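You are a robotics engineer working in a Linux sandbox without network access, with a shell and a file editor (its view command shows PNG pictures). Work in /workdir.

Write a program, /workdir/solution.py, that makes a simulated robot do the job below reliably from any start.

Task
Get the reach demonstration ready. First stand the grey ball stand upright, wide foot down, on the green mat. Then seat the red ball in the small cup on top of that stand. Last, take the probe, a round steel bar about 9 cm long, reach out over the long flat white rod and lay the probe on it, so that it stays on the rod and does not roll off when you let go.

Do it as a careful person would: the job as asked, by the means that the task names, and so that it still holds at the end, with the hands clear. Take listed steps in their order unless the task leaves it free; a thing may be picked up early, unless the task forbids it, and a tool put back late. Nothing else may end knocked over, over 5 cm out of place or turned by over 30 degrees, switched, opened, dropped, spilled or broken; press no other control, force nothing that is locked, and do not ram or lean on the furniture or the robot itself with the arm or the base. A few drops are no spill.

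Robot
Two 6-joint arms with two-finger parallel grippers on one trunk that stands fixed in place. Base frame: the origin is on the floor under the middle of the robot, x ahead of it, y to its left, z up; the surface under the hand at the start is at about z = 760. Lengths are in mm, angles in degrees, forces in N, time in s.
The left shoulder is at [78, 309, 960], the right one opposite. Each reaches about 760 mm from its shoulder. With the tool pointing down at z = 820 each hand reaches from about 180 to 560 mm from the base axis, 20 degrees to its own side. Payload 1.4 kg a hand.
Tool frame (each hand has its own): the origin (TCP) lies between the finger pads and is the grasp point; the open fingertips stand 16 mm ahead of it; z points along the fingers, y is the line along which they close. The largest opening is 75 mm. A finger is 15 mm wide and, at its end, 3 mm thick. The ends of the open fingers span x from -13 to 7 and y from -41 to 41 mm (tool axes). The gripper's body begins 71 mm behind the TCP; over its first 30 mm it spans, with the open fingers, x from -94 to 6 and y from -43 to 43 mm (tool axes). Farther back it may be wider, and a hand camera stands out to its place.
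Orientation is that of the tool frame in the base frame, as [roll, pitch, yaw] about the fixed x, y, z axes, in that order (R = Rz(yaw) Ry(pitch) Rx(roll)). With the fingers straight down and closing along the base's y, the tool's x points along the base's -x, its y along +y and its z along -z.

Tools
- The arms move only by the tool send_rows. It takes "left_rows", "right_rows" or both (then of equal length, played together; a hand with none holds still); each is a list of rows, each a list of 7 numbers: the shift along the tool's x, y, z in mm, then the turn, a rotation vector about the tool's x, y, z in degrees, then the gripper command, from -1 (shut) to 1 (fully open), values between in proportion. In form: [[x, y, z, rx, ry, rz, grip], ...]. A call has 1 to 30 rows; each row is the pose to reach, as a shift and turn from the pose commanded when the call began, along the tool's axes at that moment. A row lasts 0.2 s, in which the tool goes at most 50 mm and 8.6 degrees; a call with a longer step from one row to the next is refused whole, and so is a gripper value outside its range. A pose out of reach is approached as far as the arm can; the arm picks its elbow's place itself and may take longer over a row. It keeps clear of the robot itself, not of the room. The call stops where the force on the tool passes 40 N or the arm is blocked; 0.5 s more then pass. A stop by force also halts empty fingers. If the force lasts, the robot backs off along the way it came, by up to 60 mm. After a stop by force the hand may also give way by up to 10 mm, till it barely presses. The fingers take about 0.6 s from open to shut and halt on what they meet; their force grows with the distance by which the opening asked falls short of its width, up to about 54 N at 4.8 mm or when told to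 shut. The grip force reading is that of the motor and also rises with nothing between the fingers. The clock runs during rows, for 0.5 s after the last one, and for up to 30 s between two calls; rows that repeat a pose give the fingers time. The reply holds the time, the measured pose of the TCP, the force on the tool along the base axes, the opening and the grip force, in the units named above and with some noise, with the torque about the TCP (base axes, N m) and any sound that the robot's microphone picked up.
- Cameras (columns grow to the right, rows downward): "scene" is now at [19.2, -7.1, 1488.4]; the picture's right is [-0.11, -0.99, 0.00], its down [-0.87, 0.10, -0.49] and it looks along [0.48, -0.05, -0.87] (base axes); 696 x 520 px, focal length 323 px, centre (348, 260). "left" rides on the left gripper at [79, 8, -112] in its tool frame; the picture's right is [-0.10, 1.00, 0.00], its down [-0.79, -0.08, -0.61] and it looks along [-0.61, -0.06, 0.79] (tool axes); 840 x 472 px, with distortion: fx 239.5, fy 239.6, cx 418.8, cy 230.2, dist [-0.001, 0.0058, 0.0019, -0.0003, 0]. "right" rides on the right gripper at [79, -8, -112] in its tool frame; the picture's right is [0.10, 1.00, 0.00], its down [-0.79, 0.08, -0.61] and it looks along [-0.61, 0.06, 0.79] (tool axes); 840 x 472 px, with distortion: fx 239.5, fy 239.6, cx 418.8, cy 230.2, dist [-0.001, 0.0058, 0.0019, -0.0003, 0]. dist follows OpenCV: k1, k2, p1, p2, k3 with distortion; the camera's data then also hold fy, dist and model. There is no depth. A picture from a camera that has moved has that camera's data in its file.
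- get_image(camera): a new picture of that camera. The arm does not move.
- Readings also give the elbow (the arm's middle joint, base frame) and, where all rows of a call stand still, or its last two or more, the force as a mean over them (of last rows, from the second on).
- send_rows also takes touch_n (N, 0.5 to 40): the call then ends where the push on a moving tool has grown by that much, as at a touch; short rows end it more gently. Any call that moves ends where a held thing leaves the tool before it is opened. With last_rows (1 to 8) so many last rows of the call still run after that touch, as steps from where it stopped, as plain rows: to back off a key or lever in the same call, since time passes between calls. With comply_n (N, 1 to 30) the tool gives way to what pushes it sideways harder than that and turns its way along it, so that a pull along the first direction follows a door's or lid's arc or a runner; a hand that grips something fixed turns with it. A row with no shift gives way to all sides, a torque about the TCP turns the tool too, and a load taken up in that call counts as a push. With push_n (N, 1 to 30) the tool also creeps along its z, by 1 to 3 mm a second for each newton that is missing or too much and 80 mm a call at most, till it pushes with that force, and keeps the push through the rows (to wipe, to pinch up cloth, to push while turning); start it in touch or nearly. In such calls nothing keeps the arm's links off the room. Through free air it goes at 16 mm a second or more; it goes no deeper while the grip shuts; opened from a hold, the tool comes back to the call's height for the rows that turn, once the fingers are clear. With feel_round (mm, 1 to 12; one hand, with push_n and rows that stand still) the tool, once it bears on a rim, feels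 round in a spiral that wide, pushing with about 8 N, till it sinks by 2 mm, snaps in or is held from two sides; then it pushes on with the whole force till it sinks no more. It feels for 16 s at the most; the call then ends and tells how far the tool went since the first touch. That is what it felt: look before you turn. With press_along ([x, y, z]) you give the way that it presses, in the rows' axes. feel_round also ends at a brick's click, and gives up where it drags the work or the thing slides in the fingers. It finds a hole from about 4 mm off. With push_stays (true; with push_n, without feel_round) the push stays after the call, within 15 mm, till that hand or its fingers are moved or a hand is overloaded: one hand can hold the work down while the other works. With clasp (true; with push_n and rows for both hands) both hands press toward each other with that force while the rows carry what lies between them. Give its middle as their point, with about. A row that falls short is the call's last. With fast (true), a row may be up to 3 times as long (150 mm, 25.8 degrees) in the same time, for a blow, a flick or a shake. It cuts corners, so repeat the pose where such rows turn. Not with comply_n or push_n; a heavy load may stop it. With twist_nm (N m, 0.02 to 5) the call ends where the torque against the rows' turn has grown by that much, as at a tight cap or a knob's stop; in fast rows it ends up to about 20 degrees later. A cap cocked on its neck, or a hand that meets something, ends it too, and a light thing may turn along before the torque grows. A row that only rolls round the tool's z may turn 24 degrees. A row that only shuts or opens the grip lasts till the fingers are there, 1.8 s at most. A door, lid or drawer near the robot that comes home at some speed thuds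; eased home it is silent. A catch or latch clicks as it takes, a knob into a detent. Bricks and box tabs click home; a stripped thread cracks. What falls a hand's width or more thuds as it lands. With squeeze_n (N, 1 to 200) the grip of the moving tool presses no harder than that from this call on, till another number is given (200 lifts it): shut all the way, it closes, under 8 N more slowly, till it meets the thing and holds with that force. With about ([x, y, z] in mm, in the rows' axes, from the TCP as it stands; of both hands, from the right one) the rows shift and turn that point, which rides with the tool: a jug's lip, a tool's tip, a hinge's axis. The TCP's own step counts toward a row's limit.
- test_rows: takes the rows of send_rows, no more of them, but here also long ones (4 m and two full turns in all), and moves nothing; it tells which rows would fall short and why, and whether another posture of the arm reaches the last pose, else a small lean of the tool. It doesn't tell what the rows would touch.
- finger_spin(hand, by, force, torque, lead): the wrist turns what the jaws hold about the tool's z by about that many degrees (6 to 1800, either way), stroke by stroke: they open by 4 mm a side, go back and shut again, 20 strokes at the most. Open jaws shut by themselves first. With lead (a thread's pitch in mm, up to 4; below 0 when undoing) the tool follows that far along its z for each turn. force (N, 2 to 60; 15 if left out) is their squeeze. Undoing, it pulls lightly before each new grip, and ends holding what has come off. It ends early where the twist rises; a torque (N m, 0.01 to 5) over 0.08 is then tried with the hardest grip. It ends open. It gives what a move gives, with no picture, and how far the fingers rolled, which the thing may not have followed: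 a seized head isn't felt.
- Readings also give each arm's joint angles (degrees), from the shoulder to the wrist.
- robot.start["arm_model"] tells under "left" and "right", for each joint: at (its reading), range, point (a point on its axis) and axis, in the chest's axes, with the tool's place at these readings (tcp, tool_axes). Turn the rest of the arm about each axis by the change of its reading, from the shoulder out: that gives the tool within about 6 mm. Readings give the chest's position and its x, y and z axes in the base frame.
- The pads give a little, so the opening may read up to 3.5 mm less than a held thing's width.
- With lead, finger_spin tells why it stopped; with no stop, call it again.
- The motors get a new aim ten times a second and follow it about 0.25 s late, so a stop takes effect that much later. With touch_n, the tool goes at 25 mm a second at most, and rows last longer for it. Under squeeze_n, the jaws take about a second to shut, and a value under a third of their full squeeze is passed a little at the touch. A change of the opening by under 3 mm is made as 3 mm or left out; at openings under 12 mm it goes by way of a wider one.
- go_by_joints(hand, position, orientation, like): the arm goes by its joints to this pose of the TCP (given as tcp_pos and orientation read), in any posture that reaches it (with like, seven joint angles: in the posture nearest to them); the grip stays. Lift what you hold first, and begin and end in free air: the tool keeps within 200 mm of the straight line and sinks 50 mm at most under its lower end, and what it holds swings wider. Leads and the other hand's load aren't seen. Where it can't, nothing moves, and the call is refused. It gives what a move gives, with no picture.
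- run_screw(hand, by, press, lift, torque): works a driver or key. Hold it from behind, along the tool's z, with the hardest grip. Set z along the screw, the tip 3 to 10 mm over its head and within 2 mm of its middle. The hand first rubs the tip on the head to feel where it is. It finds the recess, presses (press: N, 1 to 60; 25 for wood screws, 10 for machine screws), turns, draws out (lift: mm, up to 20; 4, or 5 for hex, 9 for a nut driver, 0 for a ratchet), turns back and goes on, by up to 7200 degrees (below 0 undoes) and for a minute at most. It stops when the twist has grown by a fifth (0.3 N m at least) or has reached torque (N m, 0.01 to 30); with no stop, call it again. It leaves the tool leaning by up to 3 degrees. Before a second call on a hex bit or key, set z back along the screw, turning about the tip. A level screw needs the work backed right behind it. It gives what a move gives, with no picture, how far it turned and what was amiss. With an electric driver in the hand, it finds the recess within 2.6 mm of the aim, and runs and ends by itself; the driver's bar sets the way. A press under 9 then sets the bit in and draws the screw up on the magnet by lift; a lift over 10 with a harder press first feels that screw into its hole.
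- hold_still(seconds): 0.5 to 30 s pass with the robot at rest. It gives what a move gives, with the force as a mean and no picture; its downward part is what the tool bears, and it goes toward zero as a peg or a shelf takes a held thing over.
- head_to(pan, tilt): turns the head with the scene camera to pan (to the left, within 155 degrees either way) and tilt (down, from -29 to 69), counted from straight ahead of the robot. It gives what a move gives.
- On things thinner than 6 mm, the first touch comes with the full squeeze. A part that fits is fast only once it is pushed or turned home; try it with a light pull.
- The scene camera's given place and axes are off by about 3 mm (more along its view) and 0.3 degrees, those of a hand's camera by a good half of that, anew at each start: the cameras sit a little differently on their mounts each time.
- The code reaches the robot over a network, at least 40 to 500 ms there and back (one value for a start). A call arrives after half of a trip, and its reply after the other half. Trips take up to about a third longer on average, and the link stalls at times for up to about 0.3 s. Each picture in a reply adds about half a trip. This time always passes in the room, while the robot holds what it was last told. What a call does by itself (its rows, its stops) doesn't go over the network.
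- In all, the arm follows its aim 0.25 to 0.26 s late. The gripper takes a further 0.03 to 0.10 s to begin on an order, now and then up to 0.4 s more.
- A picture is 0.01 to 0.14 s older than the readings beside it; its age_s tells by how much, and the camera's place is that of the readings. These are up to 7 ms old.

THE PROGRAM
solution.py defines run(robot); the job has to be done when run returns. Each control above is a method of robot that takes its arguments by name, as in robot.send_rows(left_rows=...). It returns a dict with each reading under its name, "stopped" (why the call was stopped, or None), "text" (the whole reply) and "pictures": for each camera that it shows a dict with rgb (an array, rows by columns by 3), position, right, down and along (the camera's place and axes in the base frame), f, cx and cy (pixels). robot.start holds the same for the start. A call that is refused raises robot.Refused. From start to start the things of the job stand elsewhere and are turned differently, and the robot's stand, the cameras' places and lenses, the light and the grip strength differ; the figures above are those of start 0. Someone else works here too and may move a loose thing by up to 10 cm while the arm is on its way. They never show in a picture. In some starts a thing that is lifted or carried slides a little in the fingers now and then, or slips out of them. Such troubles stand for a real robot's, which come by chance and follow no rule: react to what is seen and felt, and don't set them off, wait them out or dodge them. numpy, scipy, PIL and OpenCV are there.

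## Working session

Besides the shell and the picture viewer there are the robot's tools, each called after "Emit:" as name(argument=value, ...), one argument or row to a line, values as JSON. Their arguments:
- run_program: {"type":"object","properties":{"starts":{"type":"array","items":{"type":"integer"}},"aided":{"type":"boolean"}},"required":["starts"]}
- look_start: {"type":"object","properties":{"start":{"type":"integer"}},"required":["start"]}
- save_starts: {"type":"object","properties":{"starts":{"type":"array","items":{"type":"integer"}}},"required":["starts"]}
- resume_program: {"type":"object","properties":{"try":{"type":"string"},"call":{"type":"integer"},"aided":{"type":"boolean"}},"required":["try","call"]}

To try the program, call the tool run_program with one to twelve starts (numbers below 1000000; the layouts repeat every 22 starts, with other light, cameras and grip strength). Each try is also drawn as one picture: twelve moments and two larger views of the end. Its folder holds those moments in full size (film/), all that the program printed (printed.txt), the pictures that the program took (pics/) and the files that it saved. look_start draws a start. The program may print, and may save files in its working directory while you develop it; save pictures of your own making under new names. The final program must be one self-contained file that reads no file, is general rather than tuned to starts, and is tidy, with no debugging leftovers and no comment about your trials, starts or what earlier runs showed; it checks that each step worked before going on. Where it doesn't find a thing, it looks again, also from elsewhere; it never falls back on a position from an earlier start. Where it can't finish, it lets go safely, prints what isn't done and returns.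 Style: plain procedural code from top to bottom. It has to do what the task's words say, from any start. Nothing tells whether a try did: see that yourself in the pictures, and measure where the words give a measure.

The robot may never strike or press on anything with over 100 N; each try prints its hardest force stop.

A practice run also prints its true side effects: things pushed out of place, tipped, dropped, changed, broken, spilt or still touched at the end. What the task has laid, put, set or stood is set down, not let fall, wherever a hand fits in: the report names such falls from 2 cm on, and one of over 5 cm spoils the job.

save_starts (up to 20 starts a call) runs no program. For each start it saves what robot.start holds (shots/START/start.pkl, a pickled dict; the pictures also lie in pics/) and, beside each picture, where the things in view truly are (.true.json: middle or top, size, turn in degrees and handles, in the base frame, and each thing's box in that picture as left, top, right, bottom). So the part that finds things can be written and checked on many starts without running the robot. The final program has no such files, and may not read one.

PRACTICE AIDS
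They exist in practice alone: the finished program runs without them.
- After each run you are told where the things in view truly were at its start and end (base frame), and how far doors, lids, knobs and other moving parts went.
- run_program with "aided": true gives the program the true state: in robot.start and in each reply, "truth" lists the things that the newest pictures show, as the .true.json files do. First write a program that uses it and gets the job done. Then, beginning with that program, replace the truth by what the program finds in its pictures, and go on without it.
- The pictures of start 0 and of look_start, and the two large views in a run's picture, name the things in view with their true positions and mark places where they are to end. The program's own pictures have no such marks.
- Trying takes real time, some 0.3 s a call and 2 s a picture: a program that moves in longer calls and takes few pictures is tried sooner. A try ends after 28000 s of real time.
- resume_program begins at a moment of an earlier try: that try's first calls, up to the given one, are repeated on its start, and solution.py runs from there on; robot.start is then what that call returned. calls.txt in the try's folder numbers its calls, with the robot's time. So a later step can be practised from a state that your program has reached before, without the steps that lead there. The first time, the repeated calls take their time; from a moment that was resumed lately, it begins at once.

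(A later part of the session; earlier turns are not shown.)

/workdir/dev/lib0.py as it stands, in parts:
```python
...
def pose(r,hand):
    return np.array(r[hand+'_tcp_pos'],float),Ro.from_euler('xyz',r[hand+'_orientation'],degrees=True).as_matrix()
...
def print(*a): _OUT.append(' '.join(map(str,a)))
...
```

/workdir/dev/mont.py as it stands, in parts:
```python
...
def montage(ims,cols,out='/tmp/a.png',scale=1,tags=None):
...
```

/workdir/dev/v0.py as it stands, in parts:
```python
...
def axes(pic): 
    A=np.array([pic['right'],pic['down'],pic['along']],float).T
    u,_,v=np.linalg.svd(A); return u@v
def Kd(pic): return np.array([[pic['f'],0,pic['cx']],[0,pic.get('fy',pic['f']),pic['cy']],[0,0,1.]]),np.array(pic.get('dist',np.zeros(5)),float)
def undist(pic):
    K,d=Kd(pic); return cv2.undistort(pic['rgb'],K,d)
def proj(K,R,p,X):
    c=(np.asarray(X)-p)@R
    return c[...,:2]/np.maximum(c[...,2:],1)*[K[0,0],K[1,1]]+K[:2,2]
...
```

View /tmp/a.png

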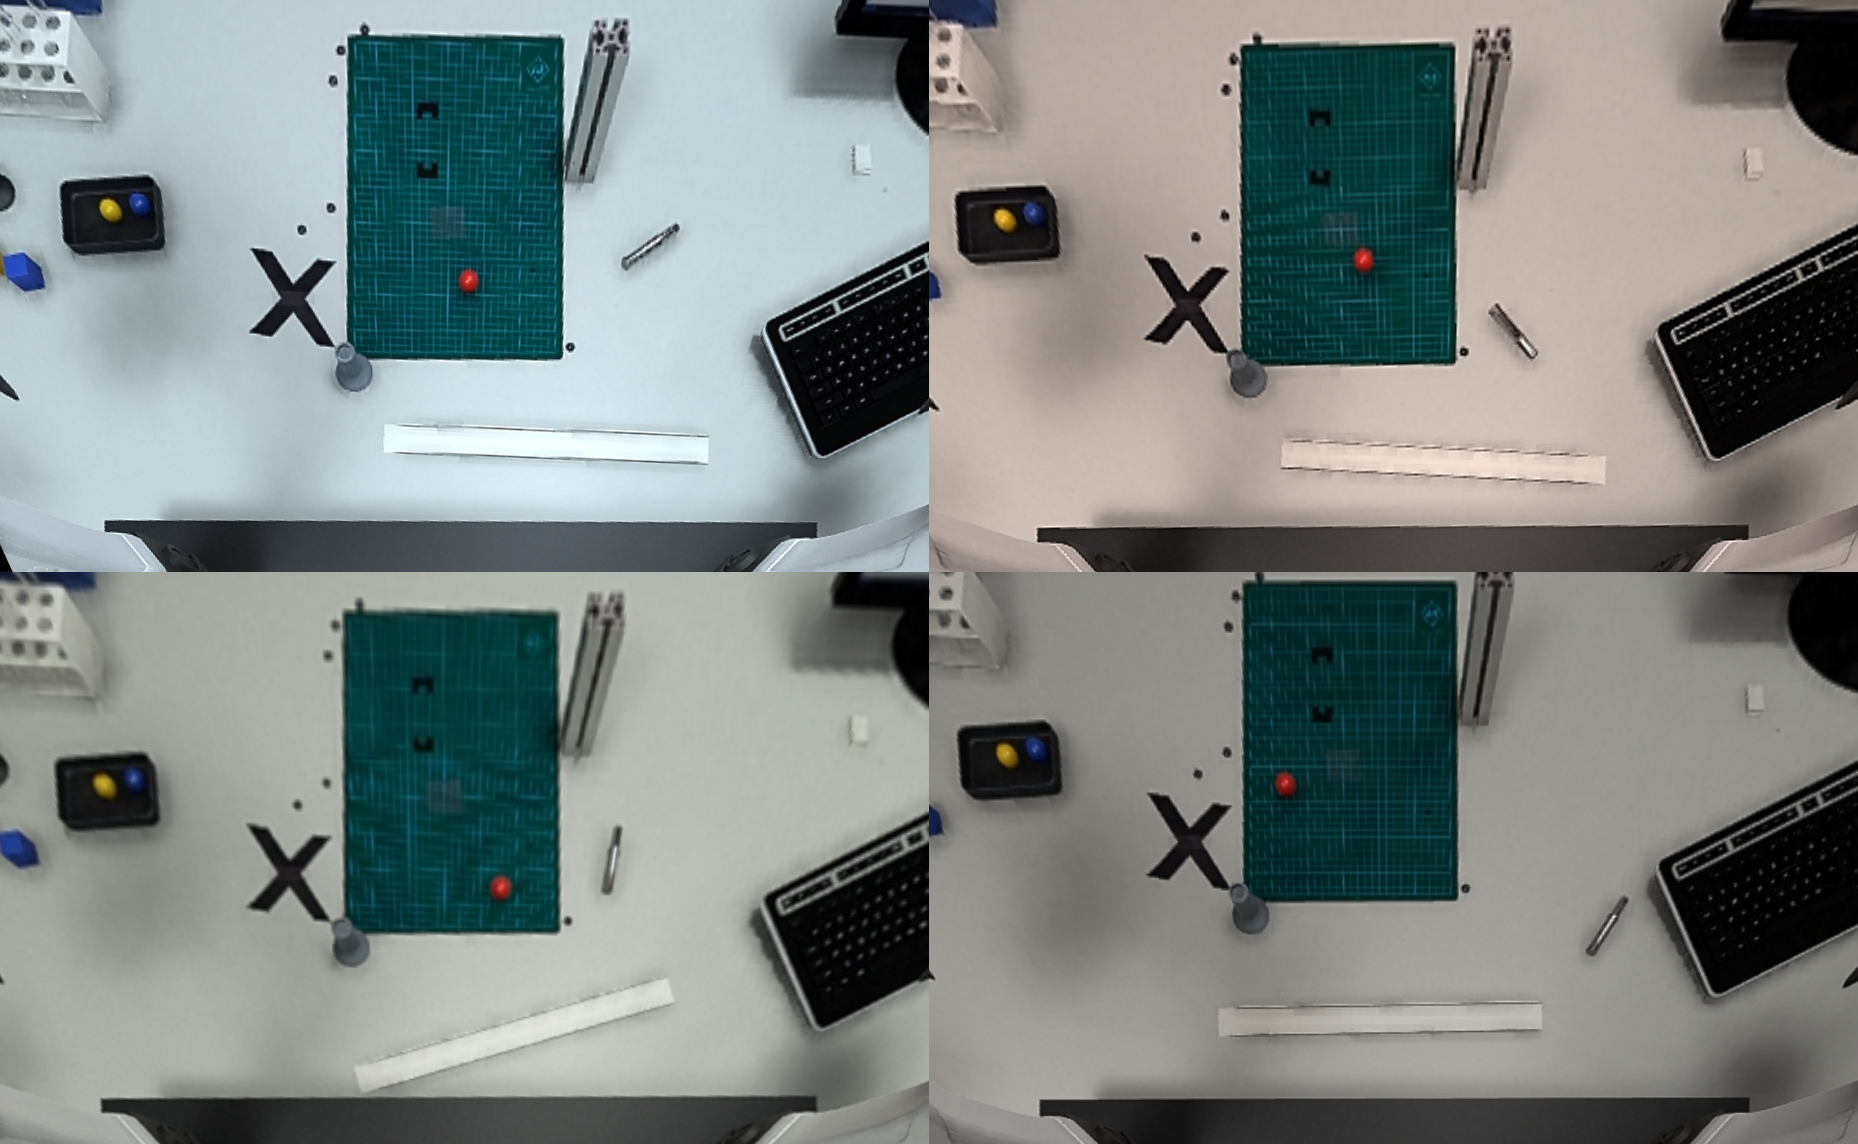

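```bash
cd /workdir/dev; cat > a6.py <<'E'
from v0 import *; from mont import *
np.set_printoptions(precision=1,suppress=True,linewidth=170)
ims=[]
for h in ('left','right'):
  rows=[]
  for s in range(22):
    d=pickle.load(open(f'../shots/{s}/start.pkl','rb')); pic=d['pictures'][h]; K,_=Kd(pic); p,R=pose(d,h)
    img=undist(pic); A=axes(pic); c=np.array(pic['position'])
    out=[]
    for sg in (-1,1):
        uv=proj(K,A,c,p+R@[0,sg*39,16]); 
        pa=cv2.getRectSubPix(img,(41,41),tuple(map(float,uv)))
        big=cv2.resize(pa,None,fx=4,fy=4,interpolation=cv2.INTER_CUBIC)
        g=big[...,1].astype(float); m=g<(np.median(g[:30])+np.percentile(g,5))/2
        lab,n=ndi.label(m); l=lab[150,80+sg*20]; ys,xs=np.nonzero(lab==l); t=ys.min()
        out+=[(xs[ys<t+6].mean()-81.5)/4,(t-81.5)/4]
        if s<10: cv2.circle(big,(82,82),2,(255,0,0)); ims.append(big)
    rows.append(out)
    if s%2==0: print(h,s,np.array(out),'f',pic['f'],pic['cx'],pic['cy'],R.T@(c-p),d[h+'_width'])
  rows=np.array(rows); ok=np.abs(rows-np.median(rows,0)).max(1)<9; print(ok.sum(),rows[ok].mean(0),rows[ok].std(0))
montage(ims,10)
print([pickle.load(open(f'../shots/{s}/start.pkl','rb'))['pictures']['scene']['f'] for s in range(22)])
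E
python3 a6.py
```

```text
left 0 [-2.8 -8.6  1.2 -8.9] f 239.5 418.8 230.2 [  78.5    7.8 -111.7] 75.1
left 2 [-1.  -3.6  1.4 -4.6] f 239.5 418.8 230.2 [  78.5    7.8 -111.7] 74.9
left 4 [ -2.8 -10.1   3.3  -9.6] f 239.5 418.8 230.2 [  78.6    8.  -111.7] 75.1
left 6 [-2.5 -6.9  1.9 -7.4] f 239.5 418.8 230.2 [  79.3    7.3 -111.6] 74.9
left 8 [-4.9 -3.4 -1.5 -3.9] f 239.5 418.8 230.2 [  78.5    8.3 -111.6] 75.0
left 10 [ 12.8 -13.1  -3.7  -8.6] f 239.5 418.8 230.2 [  79.3    7.1 -111.4] 74.9
left 12 [-4.8 -7.9  0.4 -8.9] f 239.5 418.8 230.2 [  79.1    8.2 -111.2] 75.0
left 14 [ 18.8 -17.6   0.9  -9.6] f 239.5 418.8 230.2 [  78.9    7.2 -111.7] 75.0
left 16 [-3.  -7.6 -2.  -7.6] f 239.5 418.8 230.2 [  79.8    7.6 -111.6] 75.1
left 18 [ -6.   -9.9  -0.2 -10.1] f 239.5 418.8 230.2 [  78.9    8.4 -111.6] 75.1
left 20 [ -1.6 -10.4   4.1 -10.1] f 239.5 418.8 230.2 [  79.5    7.4 -111.4] 75.0
14 [-3.4 -8.7  0.7 -9. ] [2.3 2.5 1.8 2.5]
right 0 [-2.2 -5.6  0.9 -4.9] f 239.5 418.8 230.2 [  79.4   -7.5 -112.8] 75.1
right 2 [-1.  -4.6  3.  -3.4] f 239.5 418.8 230.2 [  79.    -7.  -112.6] 74.9
right 4 [ -0.4  -8.4 -13.   -8.4] f 239.5 418.8 230.2 [  79.3   -7.5 -112.3] 75.1
right 6 [ -3.2  -9.9 -15.9 -13.9] f 239.5 418.8 230.2 [  78.1   -7.9 -112.1] 74.9
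right 8 [-1.3 -8.9  3.1 -8.1] f 239.5 418.8 230.2 [  79.3   -7.9 -112.5] 75.0
right 10 [-2.6 -8.1  3.8 -6.6] f 239.5 418.8 230.2 [  78.2   -7.9 -112.6] 74.9
right 12 [ -3.5 -12.1   0.6 -10.9] f 239.5 418.8 230.2 [  79.4   -8.2 -112.7] 75.0
right 14 [-4.1 -7.9  0.2 -5.6] f 239.5 418.8 230.2 [  78.6   -7.8 -112.9] 75.0
right 16 [-0.3 -5.6  5.  -5.1] f 239.5 418.8 230.2 [  78.6   -8.2 -112.3] 75.1
right 18 [-1.2 -8.4  7.3 -7.4] f 239.5 418.8 230.2 [  79.3   -8.1 -112.5] 75.1
right 20 [-2.9 -4.6  0.5 -3.9] f 239.5 418.8 230.2 [  78.4   -8.3 -112.8] 75.0
15 [-1.4 -7.9  3.4 -6.8] [1.4 2.  2.2 2. ]
[323.1, 274.8, 347.1, 281.6, 350.8, 357.3, 306.4, 327.2, 317.4, 304.9, 274.4, 290.0, 278.5, 344.6, 310.0, 276.8, 324.9, 263.9, 315.2, 320.0, 273.4, 331.3]
```

View /tmp/a.png

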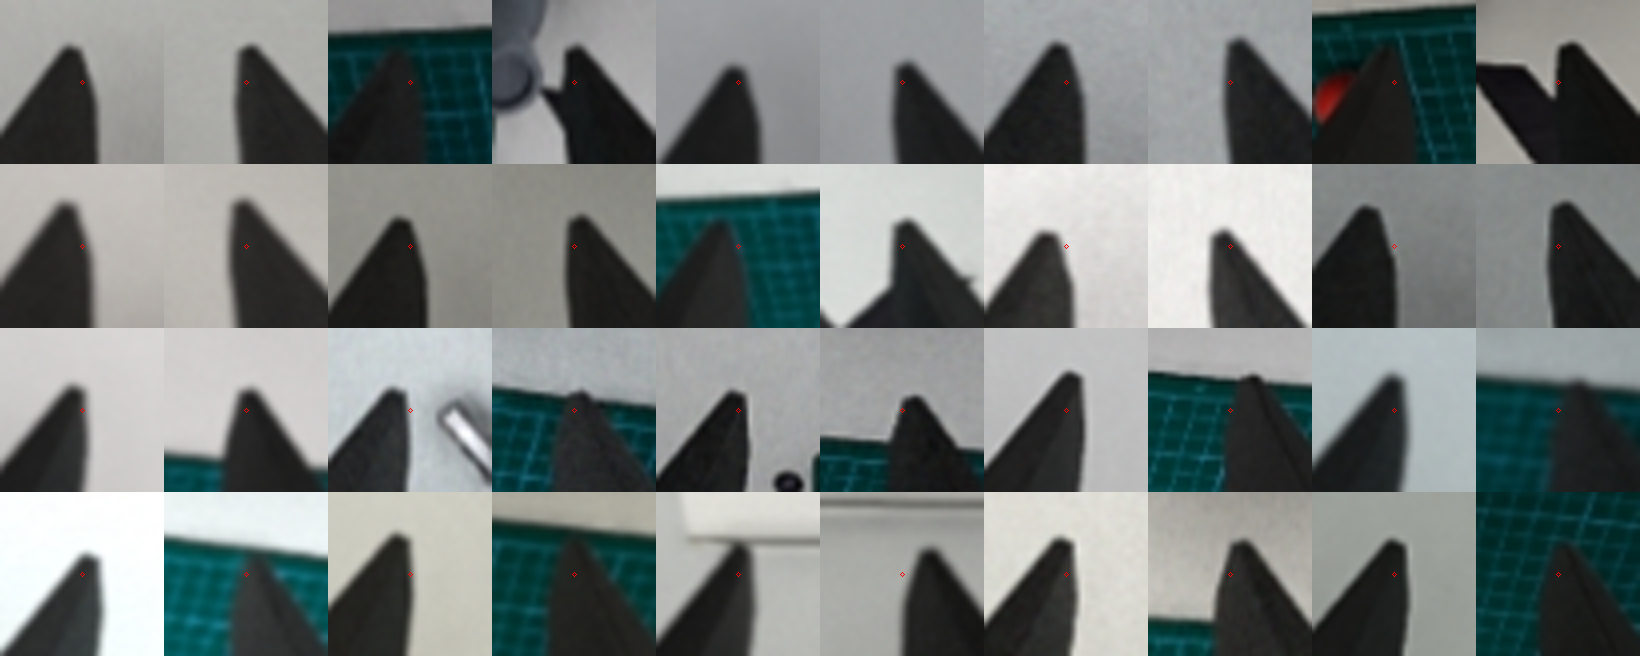

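```bash
mkdir -p /workdir/dev/src; cd /workdir/dev/src; cat > p1_head.py <<'E'
"""Set up the reach demonstration: stand on the mat, ball in its cup, probe on the rod.

The scene camera finds the things roughly. The arms' readings are off by millimetres and
degrees, so every hand picture is first fitted to the mat's edges and grid, which tells where
the hand truly is, and the thing is then measured in that same picture.

Lengths are in mm and angles in degrees. A pose is [x, y, z, yaw, pitch, roll] of the TCP: all
angles 0 is fingers down with the hand camera on the robot's side, and pitch points them ahead.
"""
import cv2
import numpy as np
from scipy import ndimage
from scipy.spatial.transform import Rotation

# The things
TABLE_Z = 760.0
MAT_Z = TABLE_Z + 3
MAT_HALF = np.array([225.0, 151.0])
GRID_PITCH = 10.04
GRID_PHASE = np.array([0.5, 0.0])
FOOT_R, COLUMN_R, STAND_H = 26.0, 12.0, 62.0
BALL_R = 12.5
SEAT_H = STAND_H + 8.7
PROBE_R, PROBE_HALF = 8.0, 44.0
ROD_HALF, ROD_FLOOR_Z, ROD_TOP_Z = 227.0, TABLE_Z + 4, TABLE_Z + 8

# The robot
SIDE = {"left": 1, "right": -1}
SHOULDER_Z = 960.0
UPPER_ARM, FOREARM, FOREARM_BEND = 264.0, 252.24, 13.76
WRIST_LINK = 74.0
WRIST_TO_TCP = np.array([44.0, 0.0, 166.3])
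FINGERS_DOWN = np.diag([-1.0, 1.0, -1.0])
JOINT_LOW = np.array([-145.0, -85.0, FOREARM_BEND, -88.0, -88.0, -118.0])
JOINT_HIGH = np.array([145.0, 115.0, 175.0, 88.0, 88.0, 118.0])
JOINT_FRICTION = np.array([0.22, 0.75, 0.35, 0.2, 0.3, 0.22])
FULL_OPENING = 75.0
TIP_AHEAD = 16.0


# ---------------------------------------------------------------- geometry

def turn(axis, degrees):
    """Rotation matrix, or an array of them, about the axis "x", "y" or "z"."""
    angle = np.radians(np.asarray(degrees, float))
    k = "xyz".index(axis)
    i, j = (k + 1) % 3, (k + 2) % 3
    m = np.zeros(angle.shape + (3, 3))
    m[..., k, k] = 1
    m[..., i, i] = m[..., j, j] = np.cos(angle)
    m[..., j, i] = np.sin(angle)
    m[..., i, j] = -np.sin(angle)
    return m


def wrap(degrees, period=360.0):
    return (degrees + period / 2) % period - period / 2


def bearing(vector):
    return np.degrees(np.arctan2(vector[..., 1], vector[..., 0]))


def toward(degrees):
    """Level unit vector in that direction."""
    return turn("z", degrees)[..., 0]


def length(vector):
    return np.linalg.norm(vector, axis=-1)


def tool_axes(pose):
    return turn("z", pose[..., 3]) @ turn("x", pose[..., 5]) @ turn("y", -pose[..., 4]) @ FINGERS_DOWN


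def pose_from(place, axes):
    yaw, roll, pitch = Rotation.from_matrix(axes @ FINGERS_DOWN).as_euler("ZXY", degrees=True)
    return np.r_[place, yaw, -pitch, roll]


def shifted(pose, shift):
    moved = np.array(pose, float)
    moved[..., :3] += shift
    return moved


def arm_base(hand):
    return np.array([60.0, 300.0 * SIDE[hand], SHOULDER_Z])


def forward(hand, joints):
    """TCP, tool axes, and the place and axis of each of the six joints."""
    links = [(arm_base(hand), "z", 0), ([20, 0, 0], "y", 0), ([0, 0, UPPER_ARM], "y", -90),
             ([245, 0, 60], "y", -90), ([0, 0, -WRIST_LINK], "x", 0), ([0, 0, 0], "z", 0)]
    place, frame, places, axes = np.zeros(joints.shape[:-1] + (3,)), np.eye(3), [], []
    for k, (link, axis, zero) in enumerate(links):
        place = place + frame @ np.array(link, float)
        frame = frame @ turn(axis, joints[..., k] + zero)
        places.append(place)
        axes.append(frame[..., "xyz".index(axis)])
    frame = frame @ FINGERS_DOWN
    return place + frame @ WRIST_TO_TCP, frame, np.stack(places, -2), np.stack(axes, -2)


def inverse(hand, place, axes):
    """Joint angles with the elbow up. Out of reach, the elbow comes out beyond its limit."""
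    wrist = place - axes @ WRIST_TO_TCP - arm_base(hand)
    heading = bearing(wrist)
    m = turn("z", -heading) @ axes @ FINGERS_DOWN
    lean = np.arctan2(m[..., 0, 2], m[..., 2, 2])
    sideways = -np.arcsin(np.clip(m[..., 1, 2], -1, 1))
    spin = np.arctan2(m[..., 1, 0], m[..., 1, 1])
    out = length(wrist[..., :2]) - 20 + WRIST_LINK * np.sin(lean)
    up = wrist[..., 2] + WRIST_LINK * np.cos(lean)
    span = np.hypot(out, up)
    bend = np.arccos(np.clip((span ** 2 - UPPER_ARM ** 2 - FOREARM ** 2) / (2 * UPPER_ARM * FOREARM), -1, 1))
    shoulder = np.arctan2(out, up) - np.arctan2(FOREARM * np.sin(bend), UPPER_ARM + FOREARM * np.cos(bend))
    elbow = bend + np.radians(FOREARM_BEND)
    joints = np.degrees(np.stack([shoulder, elbow, lean - shoulder - elbow + np.pi, sideways, spin], -1))
    joints[..., 1] -= np.maximum(span - UPPER_ARM - FOREARM, 0)
    return np.concatenate([heading[..., None], joints], -1)


def joint_room(joints):
    """Degrees left to the nearest joint limit; the elbow has to stay well bent."""
    room = np.minimum(joints - JOINT_LOW, JOINT_HIGH - joints)
    room[..., 2] = (room[..., 2] - 8) / 3
    return room.min(-1)


E
cat > p2_vision.py <<'E'
# ---------------------------------------------------------------- pictures

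def make_view(picture):
    """An undistorted picture, scaled so that the table is about 1 in every colour, and its camera."""
    lens = np.array([[picture["f"], 0, picture["cx"]], [0, picture.get("fy", picture["f"]), picture["cy"]], [0, 0, 1]])
    rgb = np.asarray(picture["rgb"], np.uint8)
    if "dist" in picture:
        rgb = cv2.undistort(rgb, lens, np.array(picture["dist"], float))
    rgb = cv2.GaussianBlur(rgb.astype(np.float32), (0, 0), 0.6)
    level = rgb.min(2)
    low, high = np.percentile(level, [70, 90])
    rgb /= rgb[(level >= low) & (level <= high)].mean(0) + 1
    u, _, v = np.linalg.svd(np.array([picture["right"], picture["down"], picture["along"]], float).T)
    r, g, b = cv2.split(cv2.GaussianBlur(rgb, (0, 0), 1))
    seen = np.zeros(level.shape, np.float32)
    seen[3:-3, 3:-3] = 1
    return {"rgb": rgb, "lens": lens, "axes": u @ v, "eye": np.array(picture["position"], float), "seen": seen,
            "green": (g - r > 0.25 * (g + r + 0.07)) & (g > 0.6 * b)}


def project(view, points):
    local = (points - view["eye"]) @ view["axes"]
    return (local / np.maximum(local[..., 2:], 1)) @ view["lens"][:2].T


def rays(view, pixels):
    """Directions, in the camera's axes, in which these pixels look."""
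    return np.concatenate([pixels, np.ones(pixels.shape[:-1] + (1,))], -1) @ np.linalg.inv(view["lens"]).T


def on_plane(view, pixels, z):
    way = rays(view, pixels) @ view["axes"].T
    return view["eye"] + way * (z - view["eye"][2]) / np.minimum(way[..., 2:], -1e-3)


def sample(image, pixels):
    flat = pixels.reshape(-1, 2)
    values = ndimage.map_coordinates(image, [flat[:, 1], flat[:, 0]], order=1, prefilter=False)
    return values.reshape(pixels.shape[:-1])


def slopes(image, blur):
    return [ndimage.gaussian_filter(image, blur, order=order) for order in ((0, 1), (1, 0))]


def from_above(view, image, centre, yaw, half, step):
    """The image laid on the level plane through centre, with its columns running along yaw."""
    count = np.round(np.array(half) / step).astype(int)
    along, across = step * toward(yaw), step * toward(yaw + 90)
    corner = centre - count[0] * along - count[1] * across
    warp = view["lens"] @ view["axes"].T @ np.stack([along, across, corner - view["eye"]], 1)
    size = tuple(int(n) for n in 2 * count + 1)
    flat = cv2.warpPerspective(image, warp, size, flags=cv2.INTER_LINEAR | cv2.WARP_INVERSE_MAP)
    flat[np.add.outer(warp[2, 1] * np.arange(size[1]), warp[2, 0] * np.arange(size[0])) + warp[2, 2] < 1] = 0
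    return flat, lambda row, column: corner + column * along + row * across


def box_mean(image, step, size, offset=(0, 0)):
    """For each cell of a view from above, the mean over a box of that size at that offset from it."""
    cells = tuple(2 * int(s / step / 2) + 1 for s in size)
    shift = np.float32([[1, 0, -offset[0] / step], [0, 1, -offset[1] / step]])
    return cv2.warpAffine(cv2.blur(image, cells), shift, image.shape[1::-1])


def outline(mask, image):
    """Sub-pixel edge points round a mask, their outward normals and the image's value just outside."""
    mask = mask.astype(np.uint8)
    rows, columns = np.nonzero(mask - cv2.erode(mask, np.ones((3, 3), np.uint8)))
    normals = -np.stack([s[rows, columns] for s in slopes(mask.astype(np.float32), 2)], 1)
    normals /= length(normals)[:, None] + 1e-9
    points = np.stack([columns, rows], 1).astype(float)
    offsets = np.arange(-2.5, 5.1, 0.5)
    profile = sample(image, points[:, None] + offsets[:, None] * normals[:, None])
    rise = np.maximum(np.diff(profile), 0) ** 3 + 1e-12
    middle = rise @ (offsets[1:] - 0.25) / rise.sum(1)
    return points + middle[:, None] * normals, normals, profile[:, -1]


# ---------------------------------------------------------------- the mat

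def on_mat(mat, points):
    """Points in the mat's own axes: along its length, and across."""
    return ((points - mat["centre"]) @ turn("z", mat["yaw"]))[..., :2]


def inside_mat(mat, points):
    """How far points lie inside the mat's edge."""
    return (MAT_HALF - np.abs(on_mat(mat, points))).min(-1)


def mat_edges(view):
    """Pixels where the mat borders on the bright table, and their outward normals."""
    green = cv2.morphologyEx(view["green"].astype(np.uint8), cv2.MORPH_OPEN, np.ones((3, 3), np.uint8))
    points, normals, outside = outline(green, view["rgb"][..., 0])
    keep = (outside > 0.5) & (sample(view["seen"], points) > 0.99)
    return points[keep], normals[keep]


def grid_lines(view):
    """Pixels on the mat's bright grid lines, and their normals."""
    image = np.log(view["rgb"][..., 1] + view["rgb"][..., 2] + 0.1)
    dx, dy, xx, xy, yy = (ndimage.gaussian_filter(image, 0.9, order=o) for o in ((0, 1), (1, 0), (0, 2), (1, 1), (2, 0)))
    spread = np.hypot((xx - yy) / 2, xy)
    curve = (xx + yy) / 2 - spread
    angle = (np.arctan2(2 * xy, xx - yy) + np.pi) / 2
    shift = (dx * np.cos(angle) + dy * np.sin(angle)) / np.maximum(-curve, 1e-6)
    inner = cv2.erode(view["green"].astype(np.uint8), np.ones((5, 5), np.uint8)) * view["seen"] > 0
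    rows, columns = np.nonzero(inner & (curve < -0.013) & (np.abs(shift) < 0.55) & (np.abs(curve + 2 * spread) < -0.35 * curve))
    normals = np.stack([np.cos(angle[rows, columns]), np.sin(angle[rows, columns])], 1)
    return np.stack([columns, rows], 1) + normals * shift[rows, columns, None], normals


def find_mat(view):
    """The mat in a scene picture. Its "whole" tells whether enough of its edge was in view."""
    count, labels, stats, _ = cv2.connectedComponentsWithStats(view["green"].astype(np.uint8))
    if count < 2 or stats[1:, cv2.CC_STAT_AREA].max() < 500:
        return None
    rows, columns = np.nonzero(labels == 1 + stats[1:, cv2.CC_STAT_AREA].argmax())
    area = on_plane(view, np.stack([columns, rows], 1).astype(float), MAT_Z)
    centre, size, yaw = cv2.minAreaRect(area[:, :2].astype(np.float32))
    mat = {"centre": np.r_[centre, MAT_Z], "yaw": yaw + 90 * (size[0] < size[1])}
    edge = on_plane(view, mat_edges(view)[0], MAT_Z)
    for tolerance in (15, 8, 5, 5):
        local = on_mat(mat, edge)
        beyond = np.abs(local) - MAT_HALF
        side, gap = beyond.argmax(1), beyond.max(1)
        normal = np.sign(local) * np.eye(2)[side]
        near = np.abs(gap) < tolerance
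        slope = np.c_[normal, local[:, 0] * normal[:, 1] - local[:, 1] * normal[:, 0], np.ones(len(gap))]
        dx, dy, spin, _ = np.linalg.lstsq(slope[near], gap[near], rcond=None)[0]
        mat = {"centre": mat["centre"] + turn("z", mat["yaw"]) @ [dx, dy, 0], "yaw": mat["yaw"] + np.degrees(spin)}
    sides = [(near & (normal @ way > 0)).sum() for way in ([1, 0], [-1, 0], [0, 1], [0, -1])]
    mat["whole"] = sorted(sides)[1] > 30 and np.abs(np.sort(size) - 2 * np.sort(MAT_HALF)).max() < 30
    return mat


# ---------------------------------------------------------------- the other things

def red_balls(view):
    """Centre of every round red patch, placed by the ball's known size."""
    r, g, b = cv2.split(view["rgb"])
    redness = r - np.maximum(g, b)
    red = (redness > 0.4 * r + 0.04) & (g < 1.6 * b + 0.1) & (b < 1.6 * g + 0.1)
    count, labels, stats, _ = cv2.connectedComponentsWithStats(red.astype(np.uint8))
    balls = []
    for k in 1 + np.flatnonzero(stats[1:, cv2.CC_STAT_AREA] >= 20):
        left, top, width, height, _ = stats[k]
        left, top = max(left - 8, 0), max(top - 8, 0)
        window = np.s_[top:top + height + 16, left:left + width + 16]
        points = outline(ndimage.binary_fill_holes(labels[window] == k), -redness[window])[0] + [left, top]
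        ways = rays(view, points)
        ways /= length(ways)[:, None]
        weight = 1e-3 + sample(view["seen"], points)
        for tolerance in (3, 2, 1, 0.6, 0.6, 0.6):
            axis = np.linalg.lstsq(ways * weight[:, None], weight, rcond=None)[0]
            radius = np.arccos(min(1 / length(axis), 1 - 1e-6))
            gap = (np.arccos(np.clip(ways @ axis / length(axis), -1, 1)) - radius) * view["lens"][0, 0]
            weight = (1e-3 + sample(view["seen"], points)) / (1 + (np.minimum(gap, 0) / tolerance) ** 2)
        if np.mean(np.abs(gap) < 1) > 0.4:
            balls.append(view["eye"] + view["axes"] @ axis / length(axis) * BALL_R / np.sin(radius))
    return balls


def find_ball(view, mat, near, within):
    """The red ball that lies on the mat or the table closest to that place."""
    found = []
    for centre in red_balls(view):
        way = centre - view["eye"]
        lying = on_plane(view, project(view, centre), MAT_Z + BALL_R)
        if inside_mat(mat, lying) < 0:
            lying = on_plane(view, project(view, centre), TABLE_Z + BALL_R)
        if abs(length(lying - view["eye"]) / length(way) - 1) < 0.06 + length(way) / 5000:
            found.append(lying)
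    found = [ball for ball in found if length(ball - near) < within]
    return min(found, key=lambda ball: length(ball - near)) if found else None


def edge_match(view, slope, points, outward, faint):
    """How well the picture's edges run along these outline points: 1 for all, 0 for none."""
    pixels = project(view, points)
    tangent = project(view, points + outward) - pixels
    tangent /= length(tangent)[..., None] + 1e-9
    dx, dy = sample(slope[0], pixels), sample(slope[1], pixels)
    along = dx * tangent[..., 0] + dy * tangent[..., 1]
    match = (dx ** 2 + dy ** 2 - 2 * along ** 2) / (dx ** 2 + dy ** 2 + faint ** 2)
    return (match * sample(view["seen"], pixels)).mean(-1)


def stand_match(view, slope, feet, tops, faint):
    """Edge match of stands with their foot's and their rim's centre at these places."""
    ring = toward(np.arange(0, 360, 18))
    runs = ring @ turn("z", 90).T
    axis = tops - feet
    side = np.cross(axis, feet - view["eye"])
    side *= COLUMN_R / length(side)[:, None]
    column = np.stack([feet + h * axis + s * side for h in (0.45, 0.6, 0.75, 0.9) for s in (-1, 1)], 1)
    return (0.5 * edge_match(view, slope, feet[:, None] + FOOT_R * ring + [0, 0, 2], runs, faint)
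            + 0.3 * edge_match(view, slope, tops[:, None] + COLUMN_R * ring, runs, faint)
            + 0.2 * edge_match(view, slope, column, axis[:, None] / STAND_H, faint))


def square(half, step):
    """Level offsets that fill a square."""
    x, y = np.meshgrid(*2 * [np.arange(-half, half + step / 2, step)])
    return np.stack([x.ravel(), y.ravel(), 0 * x.ravel()], 1)


def find_stand(view, mat, near, within):
    """The upright stand near that place: the centres of its foot and of its rim."""
    r, g, b = cv2.split(view["rgb"])
    grey = ((r > 0.12) & (r < 0.75) & (g < 1.4 * r + 0.02) & (b > 0.95 * r) & (b < 1.7 * r + 0.02)) * view["seen"]
    level = np.log(r + 0.25)
    upright = np.array([0, 0, STAND_H])
    feet = near + square(within, 3)
    feet[:, 2] = TABLE_Z + (MAT_Z - TABLE_Z) * np.clip(inside_mat(mat, feet) / FOOT_R / 2 + 0.7, 0, 1)
    feet = feet[sample(grey, project(view, feet + upright / 2)) > 0.5]
    inner = np.r_[18 * toward(np.arange(0, 360, 45)) + [0, 0, 5], np.outer([0.3, 0.5, 0.7, 0.8], upright)]
    filled = sample(grey, project(view, feet[:, None] + inner)).mean(1)
    feet, filled = feet[filled > 0.6], filled[filled > 0.6]
    if not len(feet):
        return None
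    blur = max(1.0, 2 * view["lens"][0, 0] / length(near - view["eye"]))
    foot = feet[np.argmax(filled * stand_match(view, slopes(level, blur), feet, feet + upright, 0.05 / blur))]
    top, slope = foot + upright, slopes(level, 0.8)
    for step in (1.5, 0.5, 0.25):
        tries = square(3 * step, step)
        top = top + tries[np.argmax(stand_match(view, slope, foot + 0 * tries, top + tries, 0.08))]
        foot = foot + tries[np.argmax(stand_match(view, slope, foot + tries, top + 0 * tries, 0.08))]
    score = stand_match(view, slope, foot[None], top[None], 0.03)[0]
    return {"foot": foot, "top": top, "score": score} if score > 0.4 else None


def probe_match(flat, step):
    """Views from above in which a short bar along the rows stands out from quiet surroundings."""
    level, black, seen = cv2.split(flat)
    dx, dy = (s / step for s in slopes(level, 1.2 / step))
    busy = (dx ** 2 + dy ** 2) / (dx ** 2 + dy ** 2 + 0.025 ** 2) * seen
    lengthwise = (dy ** 2 - dx ** 2) / (dx ** 2 + dy ** 2 + 0.025 ** 2) * seen
    sides = np.minimum(*(box_mean(lengthwise, step, (84, 7), (0, s)) for s in (-7, 7)))
    beside = sum(box_mean(busy, step, (88, 12), (0, s)) for s in (-22, 22))
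    beyond = sum(box_mean(busy, step, (16, 16), (s, 0)) for s in (-58, 58))
    body = box_mean(busy - 2 * black, step, (92, 20))
    return (sides + body) / 2 - 0.3 * beside - 0.3 * beyond


def rod_match(flat, step, piece):
    """Views from above in which two thin lines along the rows enclose a plain white strip."""
    level, white, seen = cv2.split(flat)
    dy = box_mean(slopes(level, 1.2 / step)[1] / step, step, (30, 0))
    line = dy ** 2 / (dy ** 2 + 0.006 ** 2) * seen
    rims = np.minimum(*(box_mean(line, step, (piece, 7), (0, s)) for s in (-19, 19)))
    strip = box_mean(white * seen * (1 - line), step, (piece, 18))
    beside = sum(box_mean(line, step, (piece, 10), (0, s)) for s in (-34, 34))
    return (rims - 0.25 * beside) * strip


def best_bar(view, layers, match, near, half, step, yaws):
    """The place and yaw, first coarsely and then finely, at which a match function is highest."""
    yaw_step = yaws[1] - yaws[0]
    for _ in range(2):
        tries = []
        for yaw in yaws:
            flat, place = from_above(view, layers, near, yaw, np.add(half[0], half[1]), step)
            score = match(flat, step)
            border = np.round(np.array(half[1]) / step).astype(int)
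            score = score[border[1]:-border[1], border[0]:-border[0]]
            row, column = np.unravel_index(score.argmax(), score.shape)
            tries.append({"score": score.max(), "centre": place(row + border[1], column + border[0]), "yaw": yaw})
        best = max(tries, key=lambda bar: bar["score"])
        near, half, step = best["centre"], (np.minimum(half[0], (12, 6)), half[1]), step / 2
        yaws = best["yaw"] + yaw_step * np.linspace(-0.8, 0.8, 9)
    return best


def find_probe(view, near, within):
    """The probe's centre and yaw, lying level at the height of that place."""
    red = view["rgb"][..., 0]
    black = (view["rgb"].max(2) < 0.22) & ~view["green"]
    layers = np.dstack([np.log(red + 0.25), black, cv2.erode(view["seen"], np.ones((5, 5)))]).astype(np.float32)
    step = 1.2 if within < 200 else 2.0
    probe = best_bar(view, layers, probe_match, near, ((within, within), (70, 32)), step, np.arange(0, 180, 10))
    return probe if probe["score"] > 0.3 else None


def find_rod(view, near, within, yaws, piece=2 * ROD_HALF - 14):
    """Centre and yaw of the rod, or of a piece of it."""
    grey = view["rgb"].mean(2)
    layers = np.dstack([np.log(grey + 0.05), grey > 0.55, cv2.erode(view["seen"], np.ones((5, 5)))]).astype(np.float32)
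    step = 1.0 if max(within) < 200 else 2.5
    rod = best_bar(view, layers, lambda flat, size: rod_match(flat, size, piece), np.r_[near[:2], ROD_TOP_Z - 2],
                   (within, (piece / 2 + 5, 45)), step, yaws)
    return rod if rod["score"] > 0.2 else None


E
cd ..; cat > t_scene.py <<'E'
import pickle,json,glob,time,sys,numpy as np
src=''.join(open(f).read() for f in sorted(glob.glob('src/p[12]_*.py'))); exec(src)
np.set_printoptions(precision=1,suppress=True,linewidth=170)
def truth(s):
    T={}
    for c in ['scene','left','right']:
        for t in json.load(open(f'../shots/{s}/pics/000_{c}.true.json'))['things']: T.setdefault(t['name'],t)
    return T
items=[(f,pickle.load(open(f'../runs/{f}/log.pkl','rb'))[0]['pic'],truth(int(f.split('start')[1]))) for f in ('006_start5','006_start1','006_start12','009_start13')]
items+=[(s,pickle.load(open(f'../shots/{s}/start.pkl','rb'))['pictures']['scene'],truth(s)) for s in (0,2,3,4,6,7,9,11,14,15,16,17,18,19,20,21)]
for name,pic,T in items:
    t0=time.time(); v=make_view(pic); mat=find_mat(v); c=lambda n:np.array(T[n]['centre'],float)
    out=[f"{name} mat {(mat['centre']-c('green grid mat'))[:2]} {wrap(mat['yaw']-T['green grid mat']['yaw']-90,180):.1f} {int(mat['whole'])}"]
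    mat2={'centre':c('green grid mat'),'yaw':T['green grid mat']['yaw']+90}
    if not mat['whole']: mat=mat2
    mid=mat['centre']*[.75,.75,1]
    b=find_ball(v,mat,mat['centre'],900); out.append('ball '+('-' if b is None else str((b-c('red ball'))[:2])))
    st=find_stand(v,mat,mid,450); out.append('stand '+('-' if st is None else f"{((st['foot']+st['top'])/2-c('grey ball stand'))[:2]} {st['score']:.2f}")); t1=time.time()
    p=find_probe(v,np.r_[mid[:2],768],500); out.append('probe '+('-' if p is None else f"{(p['centre']-c('steel probe'))[:2]} {wrap(p['yaw']-T['steel probe']['yaw'],180):.0f} {p['score']:.2f}")); t2=time.time()
    r=find_rod(v,mid,(350,350),np.arange(0,180,2.)); out.append('rod '+('-' if r is None else f"{((r['centre']-c('white rod'))@turn('z',r['yaw']))[:2]} {wrap(r['yaw']-T['white rod']['yaw'],180):.1f} {r['score']:.2f}"))
    print(' | '.join(out),f'{t1-t0:.1f} {t2-t1:.1f} {time.time()-t2:.1f}')
E
python3 t_scene.py
```

```text
006_start5 mat [4.6 2.6] -0.2 1 | ball [6. 3.] | stand [4.7 2.9] 0.69 | probe [2.8 3.3] 1 0.63 | rod [-6.1 -0.4] 0.0 0.69 0.3 0.3 0.7
006_start1 mat [-4.9  2.7] 0.2 1 | ball [-2.5  2.8] | stand [-5.   1.1] 0.68 | probe [-1.7  3.3] 1 0.65 | rod [8.3 6.3] 0.2 0.59 0.2 0.3 0.7
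006_start12 mat [1.  7.9] 0.2 1 | ball [2.9 6.7] | stand [-0.5  6.8] 0.62 | probe [2.2 6.3] 2 0.56 | rod [3.7 0.7] 0.0 0.57 0.2 0.3 0.8
009_start13 mat [-5.7 -0.1] 0.2 1 | ball [-3.2 -0.2] | stand [-5.3 -2. ] 0.68 | probe [-3.1  0.7] 1 0.63 | rod [8.5 6. ] -0.2 0.51 0.2 0.3 0.7
0 mat [6.9 0.6] 0.5 1 | ball [7.5 1.6] | stand [2.3 1.5] 0.69 | probe [375.3 177.2] -61 0.39 | rod [31.2 -1.1] 0.2 0.55 0.3 0.3 0.7
2 mat [-3.1 -2. ] -0.3 1 | ball [ 0.5 -1.9] | stand [-1.2 -1.9] 0.69 | probe [241.3 242.9] 16 0.39 | rod [-12.9   5.4] 0.4 0.47 0.3 0.3 0.7
3 mat [ 1.5 -6.5] -0.1 1 | ball [ 4.1 -6.3] | stand [ 1.  -5.5] 0.68 | probe [409.1  83.5] 61 0.41 | rod [-0.5  2.6] 0.2 0.60 0.2 0.4 0.8
4 mat [-1.8  5.2] -0.1 1 | ball [-0.   4.6] | stand [-1.4  4.1] 0.71 | probe [-384.4 -142.4] -58 0.34 | rod [27.3  4.3] 1.2 0.39 0.4 0.4 0.9
6 mat [-12.5   0.4] -0.0 1 | ball [-9.  -0.5] | stand [-9.1 -2. ] 0.65 | probe [-10.3   4.8] 1 0.33 | rod [-6.8 10.2] 0.6 0.55 0.2 0.4 0.8
7 mat [-1.5  0.3] -0.2 1 | ball [2.  1.6] | stand [-0.6  0.8] 0.65 | probe [-182.3 -270.7] -88 0.43 | rod [-3.4  3.5] 0.2 0.52 0.3 0.4 1.0
9 mat [4.5 6.3] 0.2 1 | ball [5.7 6.7] | stand [3.1 5.8] 0.77 | probe [262.1 133.1] 46 0.36 | rod [19.2  2.3] 0.0 0.60 0.3 0.3 0.8
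11 mat [0.9 2.8] 0.4 1 | ball [2.6 3.3] | stand [-1.5  1.9] 0.70 | probe [269.1 175.8] 66 0.37 | rod [8.  1.3] 1.0 0.65 0.4 0.3 0.7
14 mat [ 2.9 -2.1] -0.1 1 | ball [3.2 0.7] | stand [0.7 0.6] 0.69 | probe [444.6 297.5] 61 0.40 | rod [16.1  3.2] -0.4 0.45 0.4 0.3 0.7
15 mat [-5. -0.] 0.1 0 | ball [-2.1  0. ] | stand [-4.2 -0.5] 0.60 | probe [-446.   744.7] -21 0.34 | rod [-8.7  4.3] 0.4 0.49 0.4 0.4 0.7
16 mat [4.9 2.7] -0.0 1 | ball [5.8 2.6] | stand [3.4 2.7] 0.69 | probe [257.1 221.8] 71 0.43 | rod [10.9 -1.2] -0.4 0.56 0.2 0.3 0.7
17 mat [ 0.9 -0.3] 0.0 1 | ball [2.8 2. ] | stand [ 1.5 -1. ] 0.60 | probe [1.8 1.4] 0 0.51 | rod [-24.7  -1.2] 0.6 0.54 0.3 0.4 0.8
18 mat [6.1 2.3] 0.1 1 | ball [6.8 4.2] | stand [2.2 3.7] 0.65 | probe [280.3 161.6] 24 0.46 | rod [16.7  1. ] -0.4 0.54 0.3 0.3 0.6
19 mat [-27.7 -27.4] 0.0 0 | ball [-2.3 -0.8] | stand [ 224.9 -370.1] 0.40 | probe [-3.6 -1. ] 0 0.63 | rod [100.6   6.7] -0.8 0.49 0.4 0.3 0.7
20 mat [-0.9 -1.4] -0.1 1 | ball [ 2.1 -0.2] | stand [ 0.1 -1.4] 0.56 | probe [-376.  663.] 80 0.38 | rod [21.   3.8] -0.2 0.58 0.3 0.3 0.6
21 mat [3.1 1.9] -0.4 1 | ball [5.4 1.5] | stand [3.9 0.4] 0.68 | probe [-216.6 -180.4] -88 0.39 | rod [ 4.4 -3.4] 1.2 0.32 0.4 0.4 0.7
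```

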